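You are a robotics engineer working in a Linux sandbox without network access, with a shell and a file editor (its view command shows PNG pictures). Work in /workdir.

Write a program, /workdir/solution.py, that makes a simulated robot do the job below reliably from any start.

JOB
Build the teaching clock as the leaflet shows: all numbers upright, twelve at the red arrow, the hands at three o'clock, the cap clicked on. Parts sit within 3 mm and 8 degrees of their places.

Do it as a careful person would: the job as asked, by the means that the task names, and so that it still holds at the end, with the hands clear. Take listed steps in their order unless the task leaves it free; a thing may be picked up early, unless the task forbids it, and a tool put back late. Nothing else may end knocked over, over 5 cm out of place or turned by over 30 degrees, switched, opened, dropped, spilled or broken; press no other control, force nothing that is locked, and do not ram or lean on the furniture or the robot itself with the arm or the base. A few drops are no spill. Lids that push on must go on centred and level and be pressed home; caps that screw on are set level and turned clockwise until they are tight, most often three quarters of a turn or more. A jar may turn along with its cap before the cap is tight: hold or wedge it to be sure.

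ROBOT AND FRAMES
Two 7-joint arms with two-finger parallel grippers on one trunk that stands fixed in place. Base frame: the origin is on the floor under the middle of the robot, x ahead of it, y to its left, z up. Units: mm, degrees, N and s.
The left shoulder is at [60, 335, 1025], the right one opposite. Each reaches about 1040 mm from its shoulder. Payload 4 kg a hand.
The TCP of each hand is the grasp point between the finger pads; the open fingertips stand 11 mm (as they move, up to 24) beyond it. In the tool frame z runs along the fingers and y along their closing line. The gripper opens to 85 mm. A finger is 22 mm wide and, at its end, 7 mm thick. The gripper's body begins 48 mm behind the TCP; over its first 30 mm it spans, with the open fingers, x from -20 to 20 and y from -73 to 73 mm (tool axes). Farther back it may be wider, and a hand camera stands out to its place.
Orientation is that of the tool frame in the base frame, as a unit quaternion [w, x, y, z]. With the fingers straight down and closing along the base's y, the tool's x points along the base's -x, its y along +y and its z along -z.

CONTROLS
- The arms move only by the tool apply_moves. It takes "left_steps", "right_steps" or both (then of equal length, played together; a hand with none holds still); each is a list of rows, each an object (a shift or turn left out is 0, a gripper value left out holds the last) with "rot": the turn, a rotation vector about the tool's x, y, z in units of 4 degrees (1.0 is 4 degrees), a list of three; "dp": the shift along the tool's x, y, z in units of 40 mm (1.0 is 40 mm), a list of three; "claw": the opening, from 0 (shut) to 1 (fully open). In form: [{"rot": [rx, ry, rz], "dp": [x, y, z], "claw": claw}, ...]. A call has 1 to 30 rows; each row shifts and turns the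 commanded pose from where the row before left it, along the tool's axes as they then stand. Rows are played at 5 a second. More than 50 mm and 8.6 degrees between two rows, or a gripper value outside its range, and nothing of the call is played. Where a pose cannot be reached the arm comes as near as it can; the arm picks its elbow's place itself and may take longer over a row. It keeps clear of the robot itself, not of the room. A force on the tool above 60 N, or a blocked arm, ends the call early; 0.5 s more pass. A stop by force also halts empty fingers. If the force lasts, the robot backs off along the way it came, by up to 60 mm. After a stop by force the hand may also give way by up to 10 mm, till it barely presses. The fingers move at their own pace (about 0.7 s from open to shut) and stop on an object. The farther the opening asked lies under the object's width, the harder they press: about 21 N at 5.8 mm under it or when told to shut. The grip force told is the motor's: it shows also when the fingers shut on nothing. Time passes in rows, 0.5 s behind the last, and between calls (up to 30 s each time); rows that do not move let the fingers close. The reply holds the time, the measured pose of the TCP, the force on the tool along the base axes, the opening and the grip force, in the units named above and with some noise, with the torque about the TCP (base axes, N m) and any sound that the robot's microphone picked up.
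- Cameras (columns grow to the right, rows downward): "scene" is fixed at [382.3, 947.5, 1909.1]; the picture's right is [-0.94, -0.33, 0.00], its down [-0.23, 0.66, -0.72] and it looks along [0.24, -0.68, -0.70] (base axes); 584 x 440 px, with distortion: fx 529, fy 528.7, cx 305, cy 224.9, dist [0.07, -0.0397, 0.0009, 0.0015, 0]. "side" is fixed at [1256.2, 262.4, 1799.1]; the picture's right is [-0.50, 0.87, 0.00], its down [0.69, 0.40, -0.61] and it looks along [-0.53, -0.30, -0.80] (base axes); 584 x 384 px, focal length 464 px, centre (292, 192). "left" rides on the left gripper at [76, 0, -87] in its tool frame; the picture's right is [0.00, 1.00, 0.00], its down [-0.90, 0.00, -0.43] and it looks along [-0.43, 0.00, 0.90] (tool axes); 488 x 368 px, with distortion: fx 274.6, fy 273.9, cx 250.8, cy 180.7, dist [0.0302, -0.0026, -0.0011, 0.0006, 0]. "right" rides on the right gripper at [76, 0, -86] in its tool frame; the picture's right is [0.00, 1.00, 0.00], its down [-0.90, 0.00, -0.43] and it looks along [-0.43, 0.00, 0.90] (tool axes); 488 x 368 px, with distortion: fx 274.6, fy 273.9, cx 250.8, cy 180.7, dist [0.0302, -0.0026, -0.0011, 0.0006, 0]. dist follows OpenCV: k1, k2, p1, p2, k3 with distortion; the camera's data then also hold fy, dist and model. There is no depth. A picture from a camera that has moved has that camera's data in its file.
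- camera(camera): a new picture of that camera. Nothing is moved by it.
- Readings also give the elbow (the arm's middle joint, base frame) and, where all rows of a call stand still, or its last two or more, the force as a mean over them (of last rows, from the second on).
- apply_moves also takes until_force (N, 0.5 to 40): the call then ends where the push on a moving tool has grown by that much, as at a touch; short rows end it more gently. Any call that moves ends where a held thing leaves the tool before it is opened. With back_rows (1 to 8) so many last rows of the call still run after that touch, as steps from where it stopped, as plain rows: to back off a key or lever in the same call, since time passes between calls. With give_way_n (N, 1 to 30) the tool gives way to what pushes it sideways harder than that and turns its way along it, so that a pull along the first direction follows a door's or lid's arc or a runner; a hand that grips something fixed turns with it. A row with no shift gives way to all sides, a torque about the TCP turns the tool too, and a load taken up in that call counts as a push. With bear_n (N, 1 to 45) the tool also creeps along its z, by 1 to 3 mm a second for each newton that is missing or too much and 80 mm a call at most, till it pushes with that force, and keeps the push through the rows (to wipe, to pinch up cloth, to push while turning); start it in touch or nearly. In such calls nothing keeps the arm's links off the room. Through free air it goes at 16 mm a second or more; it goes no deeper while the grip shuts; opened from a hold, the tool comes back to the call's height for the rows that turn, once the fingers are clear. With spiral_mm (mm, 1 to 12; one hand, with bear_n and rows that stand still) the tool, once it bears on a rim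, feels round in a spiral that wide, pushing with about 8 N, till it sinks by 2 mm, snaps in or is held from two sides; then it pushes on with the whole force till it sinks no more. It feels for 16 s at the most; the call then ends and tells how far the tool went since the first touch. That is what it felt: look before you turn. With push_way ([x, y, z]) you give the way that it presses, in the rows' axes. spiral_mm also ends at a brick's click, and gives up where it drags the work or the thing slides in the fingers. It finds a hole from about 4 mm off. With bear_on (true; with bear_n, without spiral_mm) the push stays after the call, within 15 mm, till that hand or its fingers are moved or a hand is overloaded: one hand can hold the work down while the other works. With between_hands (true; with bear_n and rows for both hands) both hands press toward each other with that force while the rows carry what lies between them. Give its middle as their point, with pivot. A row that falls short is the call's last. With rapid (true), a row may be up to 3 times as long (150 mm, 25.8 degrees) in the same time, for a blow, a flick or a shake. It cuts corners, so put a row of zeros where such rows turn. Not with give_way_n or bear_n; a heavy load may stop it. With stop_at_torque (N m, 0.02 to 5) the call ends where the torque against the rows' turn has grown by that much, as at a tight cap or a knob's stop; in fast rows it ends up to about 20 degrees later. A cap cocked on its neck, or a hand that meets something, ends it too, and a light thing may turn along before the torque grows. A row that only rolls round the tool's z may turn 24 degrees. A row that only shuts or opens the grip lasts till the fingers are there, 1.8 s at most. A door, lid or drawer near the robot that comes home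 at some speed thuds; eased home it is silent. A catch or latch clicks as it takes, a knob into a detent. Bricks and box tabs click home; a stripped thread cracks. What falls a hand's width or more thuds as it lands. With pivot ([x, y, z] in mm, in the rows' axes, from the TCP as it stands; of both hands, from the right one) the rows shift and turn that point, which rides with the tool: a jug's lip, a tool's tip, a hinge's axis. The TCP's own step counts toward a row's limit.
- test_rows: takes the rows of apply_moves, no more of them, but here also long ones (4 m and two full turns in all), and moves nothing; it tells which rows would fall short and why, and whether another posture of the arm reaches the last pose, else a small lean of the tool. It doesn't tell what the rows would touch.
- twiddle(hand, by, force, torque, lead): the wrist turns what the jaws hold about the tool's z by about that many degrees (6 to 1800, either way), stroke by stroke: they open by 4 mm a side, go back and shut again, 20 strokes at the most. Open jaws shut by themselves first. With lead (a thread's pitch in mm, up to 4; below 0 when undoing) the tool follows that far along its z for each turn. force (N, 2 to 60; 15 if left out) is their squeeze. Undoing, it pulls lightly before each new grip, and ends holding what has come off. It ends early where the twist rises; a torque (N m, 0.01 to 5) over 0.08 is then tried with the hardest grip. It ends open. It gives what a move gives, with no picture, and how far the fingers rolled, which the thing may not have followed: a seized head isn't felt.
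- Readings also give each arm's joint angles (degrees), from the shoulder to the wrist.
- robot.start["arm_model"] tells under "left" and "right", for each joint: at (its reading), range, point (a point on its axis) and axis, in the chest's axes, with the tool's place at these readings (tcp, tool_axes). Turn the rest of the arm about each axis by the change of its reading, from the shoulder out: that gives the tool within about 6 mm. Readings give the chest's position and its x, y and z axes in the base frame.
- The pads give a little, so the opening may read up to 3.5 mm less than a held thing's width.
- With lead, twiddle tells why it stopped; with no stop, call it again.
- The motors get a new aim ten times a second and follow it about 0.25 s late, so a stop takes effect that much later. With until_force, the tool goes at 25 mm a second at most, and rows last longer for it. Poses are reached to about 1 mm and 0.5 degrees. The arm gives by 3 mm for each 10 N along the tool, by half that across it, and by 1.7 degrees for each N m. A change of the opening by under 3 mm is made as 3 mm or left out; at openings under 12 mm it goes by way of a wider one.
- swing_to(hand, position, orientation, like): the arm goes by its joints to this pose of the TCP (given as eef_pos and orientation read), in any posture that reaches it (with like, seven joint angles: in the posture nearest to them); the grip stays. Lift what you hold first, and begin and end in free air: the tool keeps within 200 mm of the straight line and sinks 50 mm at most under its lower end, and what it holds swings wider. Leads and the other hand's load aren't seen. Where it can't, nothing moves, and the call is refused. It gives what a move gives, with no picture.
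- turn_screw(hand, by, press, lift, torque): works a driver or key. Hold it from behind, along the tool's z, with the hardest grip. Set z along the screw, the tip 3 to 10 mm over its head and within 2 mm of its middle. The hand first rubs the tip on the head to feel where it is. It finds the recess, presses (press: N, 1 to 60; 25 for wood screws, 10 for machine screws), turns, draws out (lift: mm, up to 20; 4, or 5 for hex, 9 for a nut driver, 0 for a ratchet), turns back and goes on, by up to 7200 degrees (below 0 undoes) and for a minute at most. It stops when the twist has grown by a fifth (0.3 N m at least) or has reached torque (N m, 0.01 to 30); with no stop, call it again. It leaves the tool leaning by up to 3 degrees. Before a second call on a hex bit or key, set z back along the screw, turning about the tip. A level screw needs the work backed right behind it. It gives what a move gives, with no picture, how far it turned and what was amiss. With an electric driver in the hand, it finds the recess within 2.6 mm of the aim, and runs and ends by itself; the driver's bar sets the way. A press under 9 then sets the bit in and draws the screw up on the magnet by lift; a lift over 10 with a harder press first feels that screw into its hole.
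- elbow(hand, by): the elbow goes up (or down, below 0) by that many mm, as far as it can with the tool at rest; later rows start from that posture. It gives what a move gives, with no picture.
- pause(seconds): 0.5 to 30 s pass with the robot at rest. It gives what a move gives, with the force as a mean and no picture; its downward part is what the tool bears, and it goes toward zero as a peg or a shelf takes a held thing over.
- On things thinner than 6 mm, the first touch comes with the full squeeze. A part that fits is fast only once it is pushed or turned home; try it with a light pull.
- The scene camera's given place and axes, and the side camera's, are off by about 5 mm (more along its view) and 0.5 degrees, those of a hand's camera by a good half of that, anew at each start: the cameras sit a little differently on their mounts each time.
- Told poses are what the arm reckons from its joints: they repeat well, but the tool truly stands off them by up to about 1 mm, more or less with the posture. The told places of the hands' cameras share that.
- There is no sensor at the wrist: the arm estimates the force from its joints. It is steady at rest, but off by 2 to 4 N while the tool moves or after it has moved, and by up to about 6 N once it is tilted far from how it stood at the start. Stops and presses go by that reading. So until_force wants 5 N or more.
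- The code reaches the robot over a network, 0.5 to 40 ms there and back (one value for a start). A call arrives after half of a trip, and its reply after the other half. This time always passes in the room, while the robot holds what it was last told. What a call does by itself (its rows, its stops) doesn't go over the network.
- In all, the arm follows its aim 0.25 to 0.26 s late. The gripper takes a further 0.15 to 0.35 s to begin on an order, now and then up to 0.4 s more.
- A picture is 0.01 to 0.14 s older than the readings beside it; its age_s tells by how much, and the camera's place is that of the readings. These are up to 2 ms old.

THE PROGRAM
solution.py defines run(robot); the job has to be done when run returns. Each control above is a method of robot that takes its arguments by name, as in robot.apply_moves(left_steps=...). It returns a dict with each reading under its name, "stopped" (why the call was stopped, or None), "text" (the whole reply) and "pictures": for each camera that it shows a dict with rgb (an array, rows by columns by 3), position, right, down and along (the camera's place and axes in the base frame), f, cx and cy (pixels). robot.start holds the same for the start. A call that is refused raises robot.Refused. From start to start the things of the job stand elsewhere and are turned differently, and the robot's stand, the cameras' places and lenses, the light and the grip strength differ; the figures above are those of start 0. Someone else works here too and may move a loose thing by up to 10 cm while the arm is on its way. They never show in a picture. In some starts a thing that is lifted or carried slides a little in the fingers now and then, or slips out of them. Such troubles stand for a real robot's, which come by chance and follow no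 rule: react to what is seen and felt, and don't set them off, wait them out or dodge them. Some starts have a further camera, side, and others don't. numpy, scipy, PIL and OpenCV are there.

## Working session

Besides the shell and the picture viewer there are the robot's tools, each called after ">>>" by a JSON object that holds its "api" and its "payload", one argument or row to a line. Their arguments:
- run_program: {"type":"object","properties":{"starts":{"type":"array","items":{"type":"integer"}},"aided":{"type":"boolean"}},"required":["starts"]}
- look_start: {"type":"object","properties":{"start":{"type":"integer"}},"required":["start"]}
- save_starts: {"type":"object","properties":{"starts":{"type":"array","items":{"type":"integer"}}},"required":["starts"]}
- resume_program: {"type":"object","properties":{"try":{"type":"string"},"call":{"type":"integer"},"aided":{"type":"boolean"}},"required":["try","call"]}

Start 0 reads:
clock: 0.0
left_eef_pos: [414.0, 200.1, 1162.9]
left_orientation: [0.0, 0.0, 1.0, 0.0]
left_force: [0.0, 0.0, 0.0]
left_torque: [0.0, 0.0, 0.0]
left_gripper_width: 85.0
left_finger_force: 0.0
left_joint angles: [-0.9, 10.4, -26.6, 74.7, 4.7, 95.9, 155.2]
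left_elbow: [133.0, 337.2, 1438.9]
right_eef_pos: [410.4, -206.4, 1117.3]
right_orientation: [-0.001, 0.0, 1.0, 0.0]
right_force: [0.0, 0.0, 0.0]
right_torque: [0.0, 0.0, 0.0]
right_gripper_width: 85.0
right_finger_force: 0.0
right_joint angles: [-30.4, 18.4, -68.7, 83.3, 17.0, 89.9, 142.7]
right_elbow: [165.0, -402.0, 1425.9]
chest position: [-0.0, -0.1, 1024.8]
chest axes: [[1.0, 0.0004, 0.0], [-0.0004, 1.0, 0.0], [0.0, 0.0, 1.0]]
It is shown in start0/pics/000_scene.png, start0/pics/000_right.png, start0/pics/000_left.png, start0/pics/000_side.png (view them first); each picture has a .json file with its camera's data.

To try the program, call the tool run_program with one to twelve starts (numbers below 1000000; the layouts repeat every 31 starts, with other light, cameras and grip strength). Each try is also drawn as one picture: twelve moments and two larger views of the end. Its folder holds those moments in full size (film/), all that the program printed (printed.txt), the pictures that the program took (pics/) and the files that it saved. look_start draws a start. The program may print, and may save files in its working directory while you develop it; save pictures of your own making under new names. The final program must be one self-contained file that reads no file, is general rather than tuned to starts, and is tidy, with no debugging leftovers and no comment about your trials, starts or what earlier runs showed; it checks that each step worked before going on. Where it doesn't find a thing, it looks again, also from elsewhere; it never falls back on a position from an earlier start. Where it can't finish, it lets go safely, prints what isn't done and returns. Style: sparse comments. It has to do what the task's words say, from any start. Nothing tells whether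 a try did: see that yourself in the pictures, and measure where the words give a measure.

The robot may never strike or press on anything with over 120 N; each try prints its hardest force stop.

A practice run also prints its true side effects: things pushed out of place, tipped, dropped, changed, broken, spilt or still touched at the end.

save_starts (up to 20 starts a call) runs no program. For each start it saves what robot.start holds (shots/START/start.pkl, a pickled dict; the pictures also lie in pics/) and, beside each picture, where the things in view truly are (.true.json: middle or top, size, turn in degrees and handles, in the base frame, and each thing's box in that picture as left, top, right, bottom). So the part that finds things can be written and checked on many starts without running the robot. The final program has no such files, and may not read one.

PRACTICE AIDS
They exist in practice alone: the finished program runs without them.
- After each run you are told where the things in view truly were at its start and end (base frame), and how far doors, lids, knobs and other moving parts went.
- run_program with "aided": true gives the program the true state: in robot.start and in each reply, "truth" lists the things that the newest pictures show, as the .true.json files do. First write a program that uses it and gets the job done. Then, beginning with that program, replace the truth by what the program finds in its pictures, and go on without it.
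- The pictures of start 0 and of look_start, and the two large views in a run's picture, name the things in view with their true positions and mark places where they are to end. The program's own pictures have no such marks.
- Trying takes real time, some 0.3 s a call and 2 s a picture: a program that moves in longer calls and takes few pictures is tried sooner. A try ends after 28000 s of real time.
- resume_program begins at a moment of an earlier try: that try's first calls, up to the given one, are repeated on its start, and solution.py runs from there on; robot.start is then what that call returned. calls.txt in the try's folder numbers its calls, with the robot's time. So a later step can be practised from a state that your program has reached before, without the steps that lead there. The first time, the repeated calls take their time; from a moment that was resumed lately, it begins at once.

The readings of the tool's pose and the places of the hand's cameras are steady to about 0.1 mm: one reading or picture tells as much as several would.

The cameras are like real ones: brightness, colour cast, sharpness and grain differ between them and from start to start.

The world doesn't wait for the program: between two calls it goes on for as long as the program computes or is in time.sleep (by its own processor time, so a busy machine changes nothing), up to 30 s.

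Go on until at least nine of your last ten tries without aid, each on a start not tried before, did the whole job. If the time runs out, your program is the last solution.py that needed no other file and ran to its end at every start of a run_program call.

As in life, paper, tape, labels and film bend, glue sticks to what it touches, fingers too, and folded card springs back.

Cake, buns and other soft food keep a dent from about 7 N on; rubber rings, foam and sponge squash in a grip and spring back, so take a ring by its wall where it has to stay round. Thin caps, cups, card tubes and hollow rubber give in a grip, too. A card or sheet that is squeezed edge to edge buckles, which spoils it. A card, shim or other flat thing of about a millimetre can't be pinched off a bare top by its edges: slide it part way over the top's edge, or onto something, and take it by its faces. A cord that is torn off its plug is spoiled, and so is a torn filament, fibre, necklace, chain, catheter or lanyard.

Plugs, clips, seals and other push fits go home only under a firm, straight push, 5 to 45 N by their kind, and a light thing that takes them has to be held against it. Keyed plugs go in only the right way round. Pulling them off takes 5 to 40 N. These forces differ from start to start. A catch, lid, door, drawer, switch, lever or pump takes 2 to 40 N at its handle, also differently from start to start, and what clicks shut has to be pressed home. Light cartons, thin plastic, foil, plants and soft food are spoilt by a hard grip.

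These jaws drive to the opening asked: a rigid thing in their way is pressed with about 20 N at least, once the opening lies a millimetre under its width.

```bash
cd /workdir; ls -laR . | head -100; cat start0/pics/*.json; nproc; free -g; python3 -c "import cv2, numpy, scipy, sys; print(cv2.__version__, numpy.__version__, scipy.__version__, sys.version)"
```

```text
.:
total 16
drwxr-xr-x  4 agent agent 4096 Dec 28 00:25 .
drwxr-xr-x 22 root  root  4096 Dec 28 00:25 ..
drwxr-xr-x  2 agent agent 4096 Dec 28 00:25 pics
drwxr-xr-x  3 agent agent 4096 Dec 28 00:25 start0

./pics:
total 8
drwxr-xr-x 2 agent agent 4096 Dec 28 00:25 .
drwxr-xr-x 4 agent agent 4096 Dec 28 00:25 ..

./start0:
total 12
drwxr-xr-x 3 agent agent 4096 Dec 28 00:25 .
drwxr-xr-x 4 agent agent 4096 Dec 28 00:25 ..
drwxr-xr-x 2 agent agent 4096 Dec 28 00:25 pics

./start0/pics:
total 1252
drwxr-xr-x 2 agent agent   4096 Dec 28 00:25 .
drwxr-xr-x 3 agent agent   4096 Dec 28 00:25 ..
-rw-r--r-- 1 agent agent    273 Jan  1  1970 000_left.json
-rw-r--r-- 1 agent agent 233522 Jan  1  1970 000_left.png
-rw-r--r-- 1 agent agent    273 Jan  1  1970 000_right.json
-rw-r--r-- 1 agent agent 229862 Jan  1  1970 000_right.png
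-rw-r--r-- 1 agent agent    272 Jan  1  1970 000_scene.json
-rw-r--r-- 1 agent agent 406458 Jan  1  1970 000_scene.png
-rw-r--r-- 1 agent agent    194 Jan  1  1970 000_side.json
-rw-r--r-- 1 agent agent 376774 Jan  1  1970 000_side.png
{"position": [337.7, 199.7, 1249.8], "right": [0.0002, 1.0, -0.0001], "down": [0.9021, -0.0002, 0.4315], "along": [0.4315, -0.0001, -0.9021], "f": 274.6, "cx": 250.8, "cy": 180.7, "fy": 273.9, "dist": [0.0302, -0.0026, -0.0011, 0.0006, 0], "model": "radial", "age_s": 0.03}{"position": [334.5, -206.1, 1204.4], "right": [0.0004, 1.0, 0.0003], "down": [0.9029, -0.0005, 0.4299], "along": [0.4299, 0.0001, -0.9029], "f": 274.6, "cx": 250.8, "cy": 180.7, "fy": 273.9, "dist": [0.0302, -0.0026, -0.0011, 0.0006, 0], "model": "radial", "age_s": 0.026}{"position": [382.3, 947.5, 1909.1], "right": [-0.9432, -0.3321, 0.0], "down": [-0.2313, 0.6568, -0.7177], "along": [0.2384, -0.677, -0.6963], "f": 529.0, "cx": 305.0, "cy": 224.9, "fy": 528.7, "dist": [0.07, -0.0397, 0.0009, 0.0015, 0], "model": "radial", "age_s": 0.051}{"position": [1256.2, 262.4, 1799.1], "right": [-0.497, 0.8677, 0.0], "down": [0.6902, 0.3953, -0.6061], "along": [-0.526, -0.3013, -0.7954], "f": 464.0, "cx": 292.0, "cy": 192.0, "age_s": 0.04}2
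               total        used        free      shared  buff/cache   available
Mem:               3           0           3           0           0           3
Swap:              0           0           0
4.12.0 2.3.5 1.16.1 3.13.15 (main, Aug  5 2026, 12:25:43) [GCC 15.3.0]
```

View /workdir/start0/pics/000_scene.png

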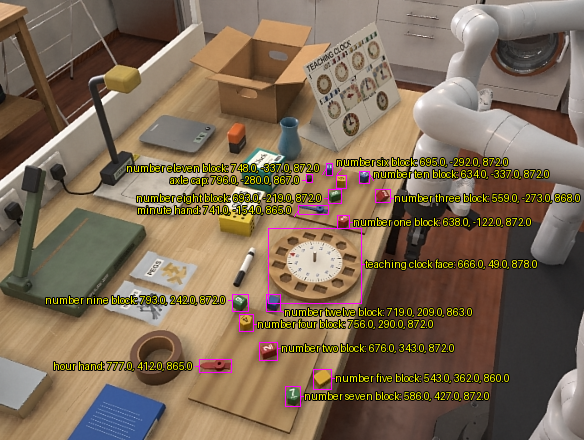

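View /workdir/start0/pics/000_right.png

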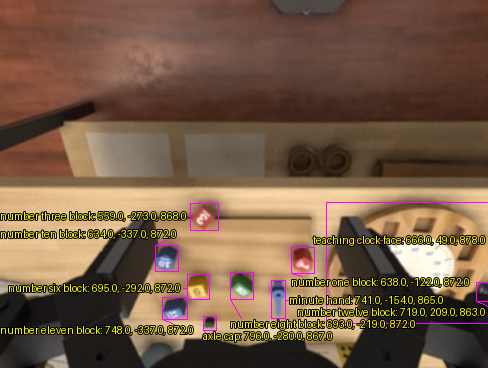

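View /workdir/start0/pics/000_left.png

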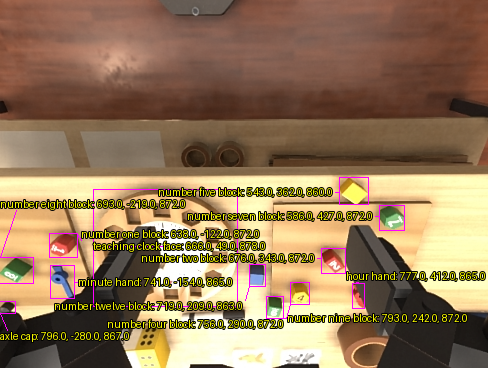

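View /workdir/start0/pics/000_side.png

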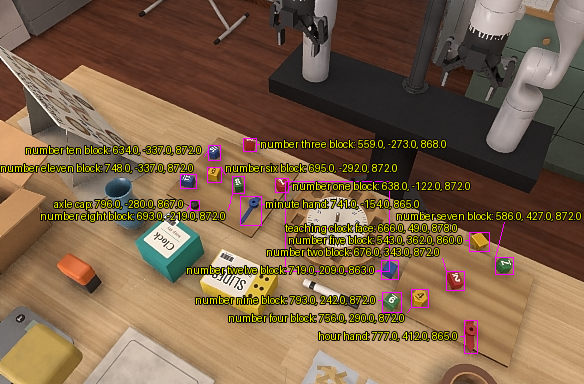

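>>> {"api": "save_starts", "payload": {
  "starts": [0,1,2,3,4,5,6,7,8,9,10,11,12,13,14,15,16,17,18,19]
}}

```text
shots/0: start.pkl, pics/000_scene.true.json, pics/000_right.true.json, pics/000_left.true.json, pics/000_side.true.json
shots/1: start.pkl, pics/000_scene.true.json, pics/000_right.true.json, pics/000_left.true.json, pics/000_side.true.json
shots/2: start.pkl, pics/000_scene.true.json, pics/000_right.true.json, pics/000_left.true.json, pics/000_side.true.json
shots/3: start.pkl, pics/000_scene.true.json, pics/000_right.true.json, pics/000_left.true.json, pics/000_side.true.json
shots/4: start.pkl, pics/000_scene.true.json, pics/000_right.true.json, pics/000_left.true.json, pics/000_side.true.json
shots/5: start.pkl, pics/000_scene.true.json, pics/000_right.true.json, pics/000_left.true.json, pics/000_side.true.json
shots/6: start.pkl, pics/000_scene.true.json, pics/000_right.true.json, pics/000_left.true.json, pics/000_side.true.json
shots/7: start.pkl, pics/000_scene.true.json, pics/000_right.true.json, pics/000_left.true.json, pics/000_side.true.json
shots/8: start.pkl, pics/000_scene.true.json, pics/000_right.true.json, pics/000_left.true.json, pics/000_side.true.json
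shots/9: start.pkl, pics/000_scene.true.json, pics/000_right.true.json, pics/000_left.true.json, pics/000_side.true.json
shots/10: start.pkl, pics/000_scene.true.json, pics/000_right.true.json, pics/000_left.true.json, pics/000_side.true.json
shots/11: start.pkl, pics/000_scene.true.json, pics/000_right.true.json, pics/000_left.true.json, pics/000_side.true.json
shots/12: start.pkl, pics/000_scene.true.json, pics/000_right.true.json, pics/000_left.true.json, pics/000_side.true.json
shots/13: start.pkl, pics/000_scene.true.json, pics/000_right.true.json, pics/000_left.true.json, pics/000_side.true.json
shots/14: start.pkl, pics/000_scene.true.json, pics/000_right.true.json, pics/000_left.true.json, pics/000_side.true.json
shots/15: start.pkl, pics/000_scene.true.json, pics/000_right.true.json, pics/000_left.true.json, pics/000_side.true.json
shots/16: start.pkl, pics/000_scene.true.json, pics/000_right.true.json, pics/000_left.true.json, pics/000_side.true.json
shots/17: start.pkl, pics/000_scene.true.json, pics/000_right.true.json, pics/000_left.true.json, pics/000_side.true.json
shots/18: start.pkl, pics/000_scene.true.json, pics/000_right.true.json, pics/000_left.true.json, pics/000_side.true.json
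shots/19: start.pkl, pics/000_scene.true.json, pics/000_right.true.json, pics/000_left.true.json, pics/000_side.true.json
```

```bash
cd /workdir; ls shots/0 shots/0/pics; cat shots/0/pics/000_scene.true.json; python3 -c "
import pickle
d=pickle.load(open('shots/0/start.pkl','rb'))
for k,v in d.items():
    if k=='pictures':
        for c,p in v.items(): print(c,{a:(b if a!='rgb' else b.shape) for a,b in p.items()})
    else: print(k,v)
"
```

```text
shots/0:
pics
start.pkl

shots/0/pics:
000_left.json
000_left.png
000_left.true.json
000_right.json
000_right.png
000_right.true.json
000_scene.json
000_scene.png
000_scene.true.json
000_side.json
000_side.png
000_side.true.json
{"time_s": 0.0, "things": [{"name": "teaching clock face", "centre": [666.0, 49.0, 878.0], "size": [248.0, 248.0, 56.0], "yaw": -93.0, "tilt": 0, "foot_top_z": [850.0, 905.0], "box": [268, 228, 361, 303]}, {"name": "number seven block", "centre": [586.0, 427.0, 872.0], "size": [28.0, 32.0, 26.0], "yaw": -146.0, "tilt": 0, "foot_top_z": [859.0, 885.0], "box": [285, 386, 300, 406]}, {"name": "number two block", "centre": [676.0, 343.0, 872.0], "size": [21.0, 32.0, 26.0], "yaw": -48.0, "tilt": 0, "foot_top_z": [859.0, 885.0], "box": [259, 342, 277, 360]}, {"name": "number twelve block", "centre": [719.0, 209.0, 863.0], "size": [26.0, 26.0, 26.0], "yaw": 17.0, "tilt": 90, "foot_top_z": [850.0, 876.0], "box": [266, 294, 280, 311]}, {"name": "number nine block", "centre": [793.0, 242.0, 872.0], "size": [26.0, 26.0, 26.0], "yaw": -102.0, "tilt": 0, "foot_top_z": [859.0, 885.0], "box": [232, 294, 248, 311]}, {"name": "number four block", "centre": [756.0, 290.0, 872.0], "size": [28.0, 32.0, 26.0], "yaw": 69.0, "tilt": 0, "foot_top_z": [859.0, 885.0], "box": [239, 314, 253, 331]}, {"name": "number five block",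 "centre": [543.0, 362.0, 860.0], "size": [21.0, 32.0, 26.0], "yaw": 144.0, "tilt": 90, "foot_top_z": [850.0, 871.0], "box": [313, 369, 331, 389]}, {"name": "number one block", "centre": [638.0, -122.0, 872.0], "size": [28.0, 32.0, 26.0], "yaw": -34.0, "tilt": 0, "foot_top_z": [859.0, 885.0], "box": [337, 215, 349, 228]}, {"name": "number ten block", "centre": [634.0, -337.0, 872.0], "size": [28.0, 32.0, 26.0], "yaw": -103.0, "tilt": 0, "foot_top_z": [859.0, 885.0], "box": [359, 171, 369, 183]}, {"name": "number six block", "centre": [695.0, -292.0, 872.0], "size": [26.0, 26.0, 26.0], "yaw": 104.0, "tilt": 0, "foot_top_z": [859.0, 885.0], "box": [336, 175, 346, 188]}, {"name": "number eleven block", "centre": [748.0, -337.0, 872.0], "size": [21.0, 32.0, 26.0], "yaw": 16.0, "tilt": 0, "foot_top_z": [859.0, 885.0], "box": [326, 163, 332, 175]}, {"name": "number three block", "centre": [559.0, -273.0, 868.0], "size": [26.0, 26.0, 26.0], "yaw": -128.0, "tilt": 24, "foot_top_z": [849.0, 888.0], "box": [375, 189, 390, 202]}, {"name": "number eight block", "centre": [693.0, -219.0, 872.0], "size": [21.0, 32.0, 26.0], "yaw": 136.0, "tilt": 0, "foot_top_z": [859.0, 885.0], "box": [328, 189, 341, 203]}, {"name": "hour hand", "centre": [777.0, 412.0, 865.0], "size": [24.0, 69.0, 12.0], "yaw": -72.0, "tilt": 0, "foot_top_z": [859.0, 871.0], "box": [199, 359, 231, 372]}, {"name": "minute hand", "centre": [741.0, -154.0, 865.0], "size": [24.0, 92.0, 12.0], "yaw": -87.0, "tilt": 0, "foot_top_z": [859.0, 871.0], "box": [298, 205, 328, 214]}, {"name": "axle cap", "centre": [796.0, -280.0, 867.0], "size": [20.0, 20.0, 16.0], "yaw": 166.0, "tilt": 0, "foot_top_z": [859.0, 875.0], "box": [306, 174, 312, 182]}]}stopped None
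text clock: 0.0
left_eef_pos: [414.0, 200.1, 1162.9]
left_orientation: [0.0, 0.0, 1.0, 0.0]
left_force: [0.0, 0.0, 0.0]
left_torque: [0.0, 0.0, 0.0]
left_gripper_width: 85.0
left_finger_force: 0.0
left_joint angles: [-0.9, 10.4, -26.6, 74.7, 4.7, 95.9, 155.2]
left_elbow: [133.0, 337.2, 1438.9]
right_eef_pos: [410.4, -206.4, 1117.3]
right_orientation: [-0.001, 0.0, 1.0, 0.0]
right_force: [0.0, 0.0, 0.0]
right_torque: [0.0, 0.0, 0.0]
right_gripper_width: 85.0
right_finger_force: 0.0
right_joint angles: [-30.4, 18.4, -68.7, 83.3, 17.0, 89.9, 142.7]
right_elbow: [165.0, -402.0, 1425.9]
chest position: [-0.0, -0.1, 1024.8]
chest axes: [[1.0, 0.0004, 0.0], [-0.0004, 1.0, 0.0], [0.0, 0.0, 1.0]]
clock 0.0
left_eef_pos [414.0, 200.1, 1162.9]
left_orientation [0.0, 0.0, 1.0, 0.0]
left_force [0.0, 0.0, 0.0]
left_torque [0.0, 0.0, 0.0]
left_gripper_width 85.0
left_finger_force 0.0
left_joint angles [-0.9, 10.4, -26.6, 74.7, 4.7, 95.9, 155.2]
left_elbow [133.0, 337.2, 1438.9]
right_eef_pos [410.4, -206.4, 1117.3]
right_orientation [-0.001, 0.0, 1.0, 0.0]
right_force [0.0, 0.0, 0.0]
right_torque [0.0, 0.0, 0.0]
right_gripper_width 85.0
right_finger_force 0.0
right_joint angles [-30.4, 18.4, -68.7, 83.3, 17.0, 89.9, 142.7]
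right_elbow [165.0, -402.0, 1425.9]
chest position [-0.0, -0.1, 1024.8]
chest axes [[1.0, 0.0004, 0.0], [-0.0004, 1.0, 0.0], [0.0, 0.0, 1.0]]
scene {'position': array([ 382.3,  947.5, 1909.1]), 'right': array([-0.9432, -0.3321,  0.    ]), 'down': array([-0.2313,  0.6568, -0.7177]), 'along': array([ 0.2384, -0.677 , -0.6963]), 'f': 529.0, 'cx': 305.0, 'cy': 224.9, 'fy': 528.7, 'dist': array([ 0.07  , -0.0397,  0.0009,  0.0015,  0.    ]), 'model': 'radial', 'age_s': 0.051, 'rgb': (440, 584, 3)}
right {'position': array([ 334.5, -206.1, 1204.4]), 'right': array([4.e-04, 1.e+00, 3.e-04]), 'down': array([ 9.029e-01, -5.000e-04,  4.299e-01]), 'along': array([ 4.299e-01,  1.000e-04, -9.029e-01]), 'f': 274.6, 'cx': 250.8, 'cy': 180.7, 'fy': 273.9, 'dist': array([ 0.0302, -0.0026, -0.0011,  0.0006,  0.    ]), 'model': 'radial', 'age_s': 0.026, 'rgb': (368, 488, 3)}
left {'position': array([ 337.7,  199.7, 1249.8]), 'right': array([ 2.e-04,  1.e+00, -1.e-04]), 'down': array([ 9.021e-01, -2.000e-04,  4.315e-01]), 'along': array([ 4.315e-01, -1.000e-04, -9.021e-01]), 'f': 274.6, 'cx': 250.8, 'cy': 180.7, 'fy': 273.9, 'dist': array([ 0.0302, -0.0026, -0.0011,  0.0006,  0.    ]), 'model': 'radial', 'age_s': 0.03, 'rgb': (368, 488, 3)}
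side {'position': array([1256.2,  262.4, 1799.1]), 'right': array([-0.497 ,  0.8677,  0.    ]), 'down': array([ 0.6902,  0.3953, -0.6061]), 'along': array([-0.526 , -0.3013, -0.7954]), 'f': 464.0, 'cx': 292.0, 'cy': 192.0, 'age_s': 0.04, 'rgb': (384, 584, 3)}
arm_model {'left': {'at': [-0.94, 10.43, -26.62, 74.69, 4.67, 95.93, 155.18], 'range': [[-175.0, 175.0], [-126.0, 126.0], [-175.0, 175.0], [2.0, 145.0], [-175.0, 175.0], [-117.0, 117.0], [-175.0, 175.0]], 'point': [[60.0, 330.0, -128.4], [59.9, 335.4, 0.0], [97.9, 342.4, 206.9], [133.2, 337.2, 414.3], [318.7, 244.5, 436.4], [414.2, 200.1, 447.4], [414.2, 199.9, 279.9]], 'axis': [[0.0, 0.0, -1.0], [-0.0163, 0.9999, 0.0], [0.181, 0.003, 0.9835], [0.426, 0.9011, -0.0811], [0.9028, -0.4175, 0.1035], [0.4198, 0.9076, -0.0001], [0.0002, -0.0002, -1.0]], 'slides': [False, False, False, False, False, False, False], 'tcp': [414.2, 199.9, 137.9], 'tool_axes': [[-1.0, 0.0, -0.0002], [0.0, 1.0, -0.0002], [0.0002, -0.0002, -1.0]]}, 'right': {'at': [-30.43, 18.37, -68.73, 83.33, 17.01, 89.86, 142.67], 'range': [[-175.0, 175.0], [-126.0, 126.0], [-175.0, 175.0], [2.0, 145.0], [-175.0, 175.0], [-117.0, 117.0], [-175.0, 175.0]], 'point': [[60.0, -330.0, -128.4], [57.3, -334.6, 0.0], [111.2, -373.7, 199.7], [164.7, -402.4, 401.2], [326.7, -271.2, 402.4], [410.9, -206.9, 402.0], [410.5, -206.7, 234.6]], 'axis': [[0.0, 0.0, 1.0], [0.5066, 0.8622, 0.0], [-0.2717, 0.1596, -0.949], [-0.5788, 0.7607, 0.2937], [-0.7952, -0.6063, 0.0033], [-0.6063, 0.7952, 0.0011], [0.0014, -0.0003, 1.0]], 'slides': [False, False, False, False, False, False, False], 'tcp': [410.3, -206.6, 92.5], 'tool_axes': [[-1.0, 0.0, 0.0014], [0.0, 1.0, 0.0003], [-0.0014, 0.0003, -1.0]]}}
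```

>>> {"api": "save_starts", "payload": {
  "starts": [20,21,22,23,24,25,26,27,28,29,30]
}}

```text
shots/20: start.pkl, pics/000_scene.true.json, pics/000_right.true.json, pics/000_left.true.json, pics/000_side.true.json
shots/21: start.pkl, pics/000_scene.true.json, pics/000_right.true.json, pics/000_left.true.json, pics/000_side.true.json
shots/22: start.pkl, pics/000_scene.true.json, pics/000_right.true.json, pics/000_left.true.json, pics/000_side.true.json
shots/23: start.pkl, pics/000_scene.true.json, pics/000_right.true.json, pics/000_left.true.json, pics/000_side.true.json
shots/24: start.pkl, pics/000_scene.true.json, pics/000_right.true.json, pics/000_left.true.json, pics/000_side.true.json
shots/25: start.pkl, pics/000_scene.true.json, pics/000_right.true.json, pics/000_left.true.json, pics/000_side.true.json
shots/26: start.pkl, pics/000_scene.true.json, pics/000_right.true.json, pics/000_left.true.json, pics/000_side.true.json
shots/27: start.pkl, pics/000_scene.true.json, pics/000_right.true.json, pics/000_left.true.json, pics/000_side.true.json
shots/28: start.pkl, pics/000_scene.true.json, pics/000_right.true.json, pics/000_left.true.json, pics/000_side.true.json
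shots/29: start.pkl, pics/000_scene.true.json, pics/000_right.true.json, pics/000_left.true.json, pics/000_side.true.json
shots/30: start.pkl, pics/000_scene.true.json, pics/000_right.true.json, pics/000_left.true.json, pics/000_side.true.json
```

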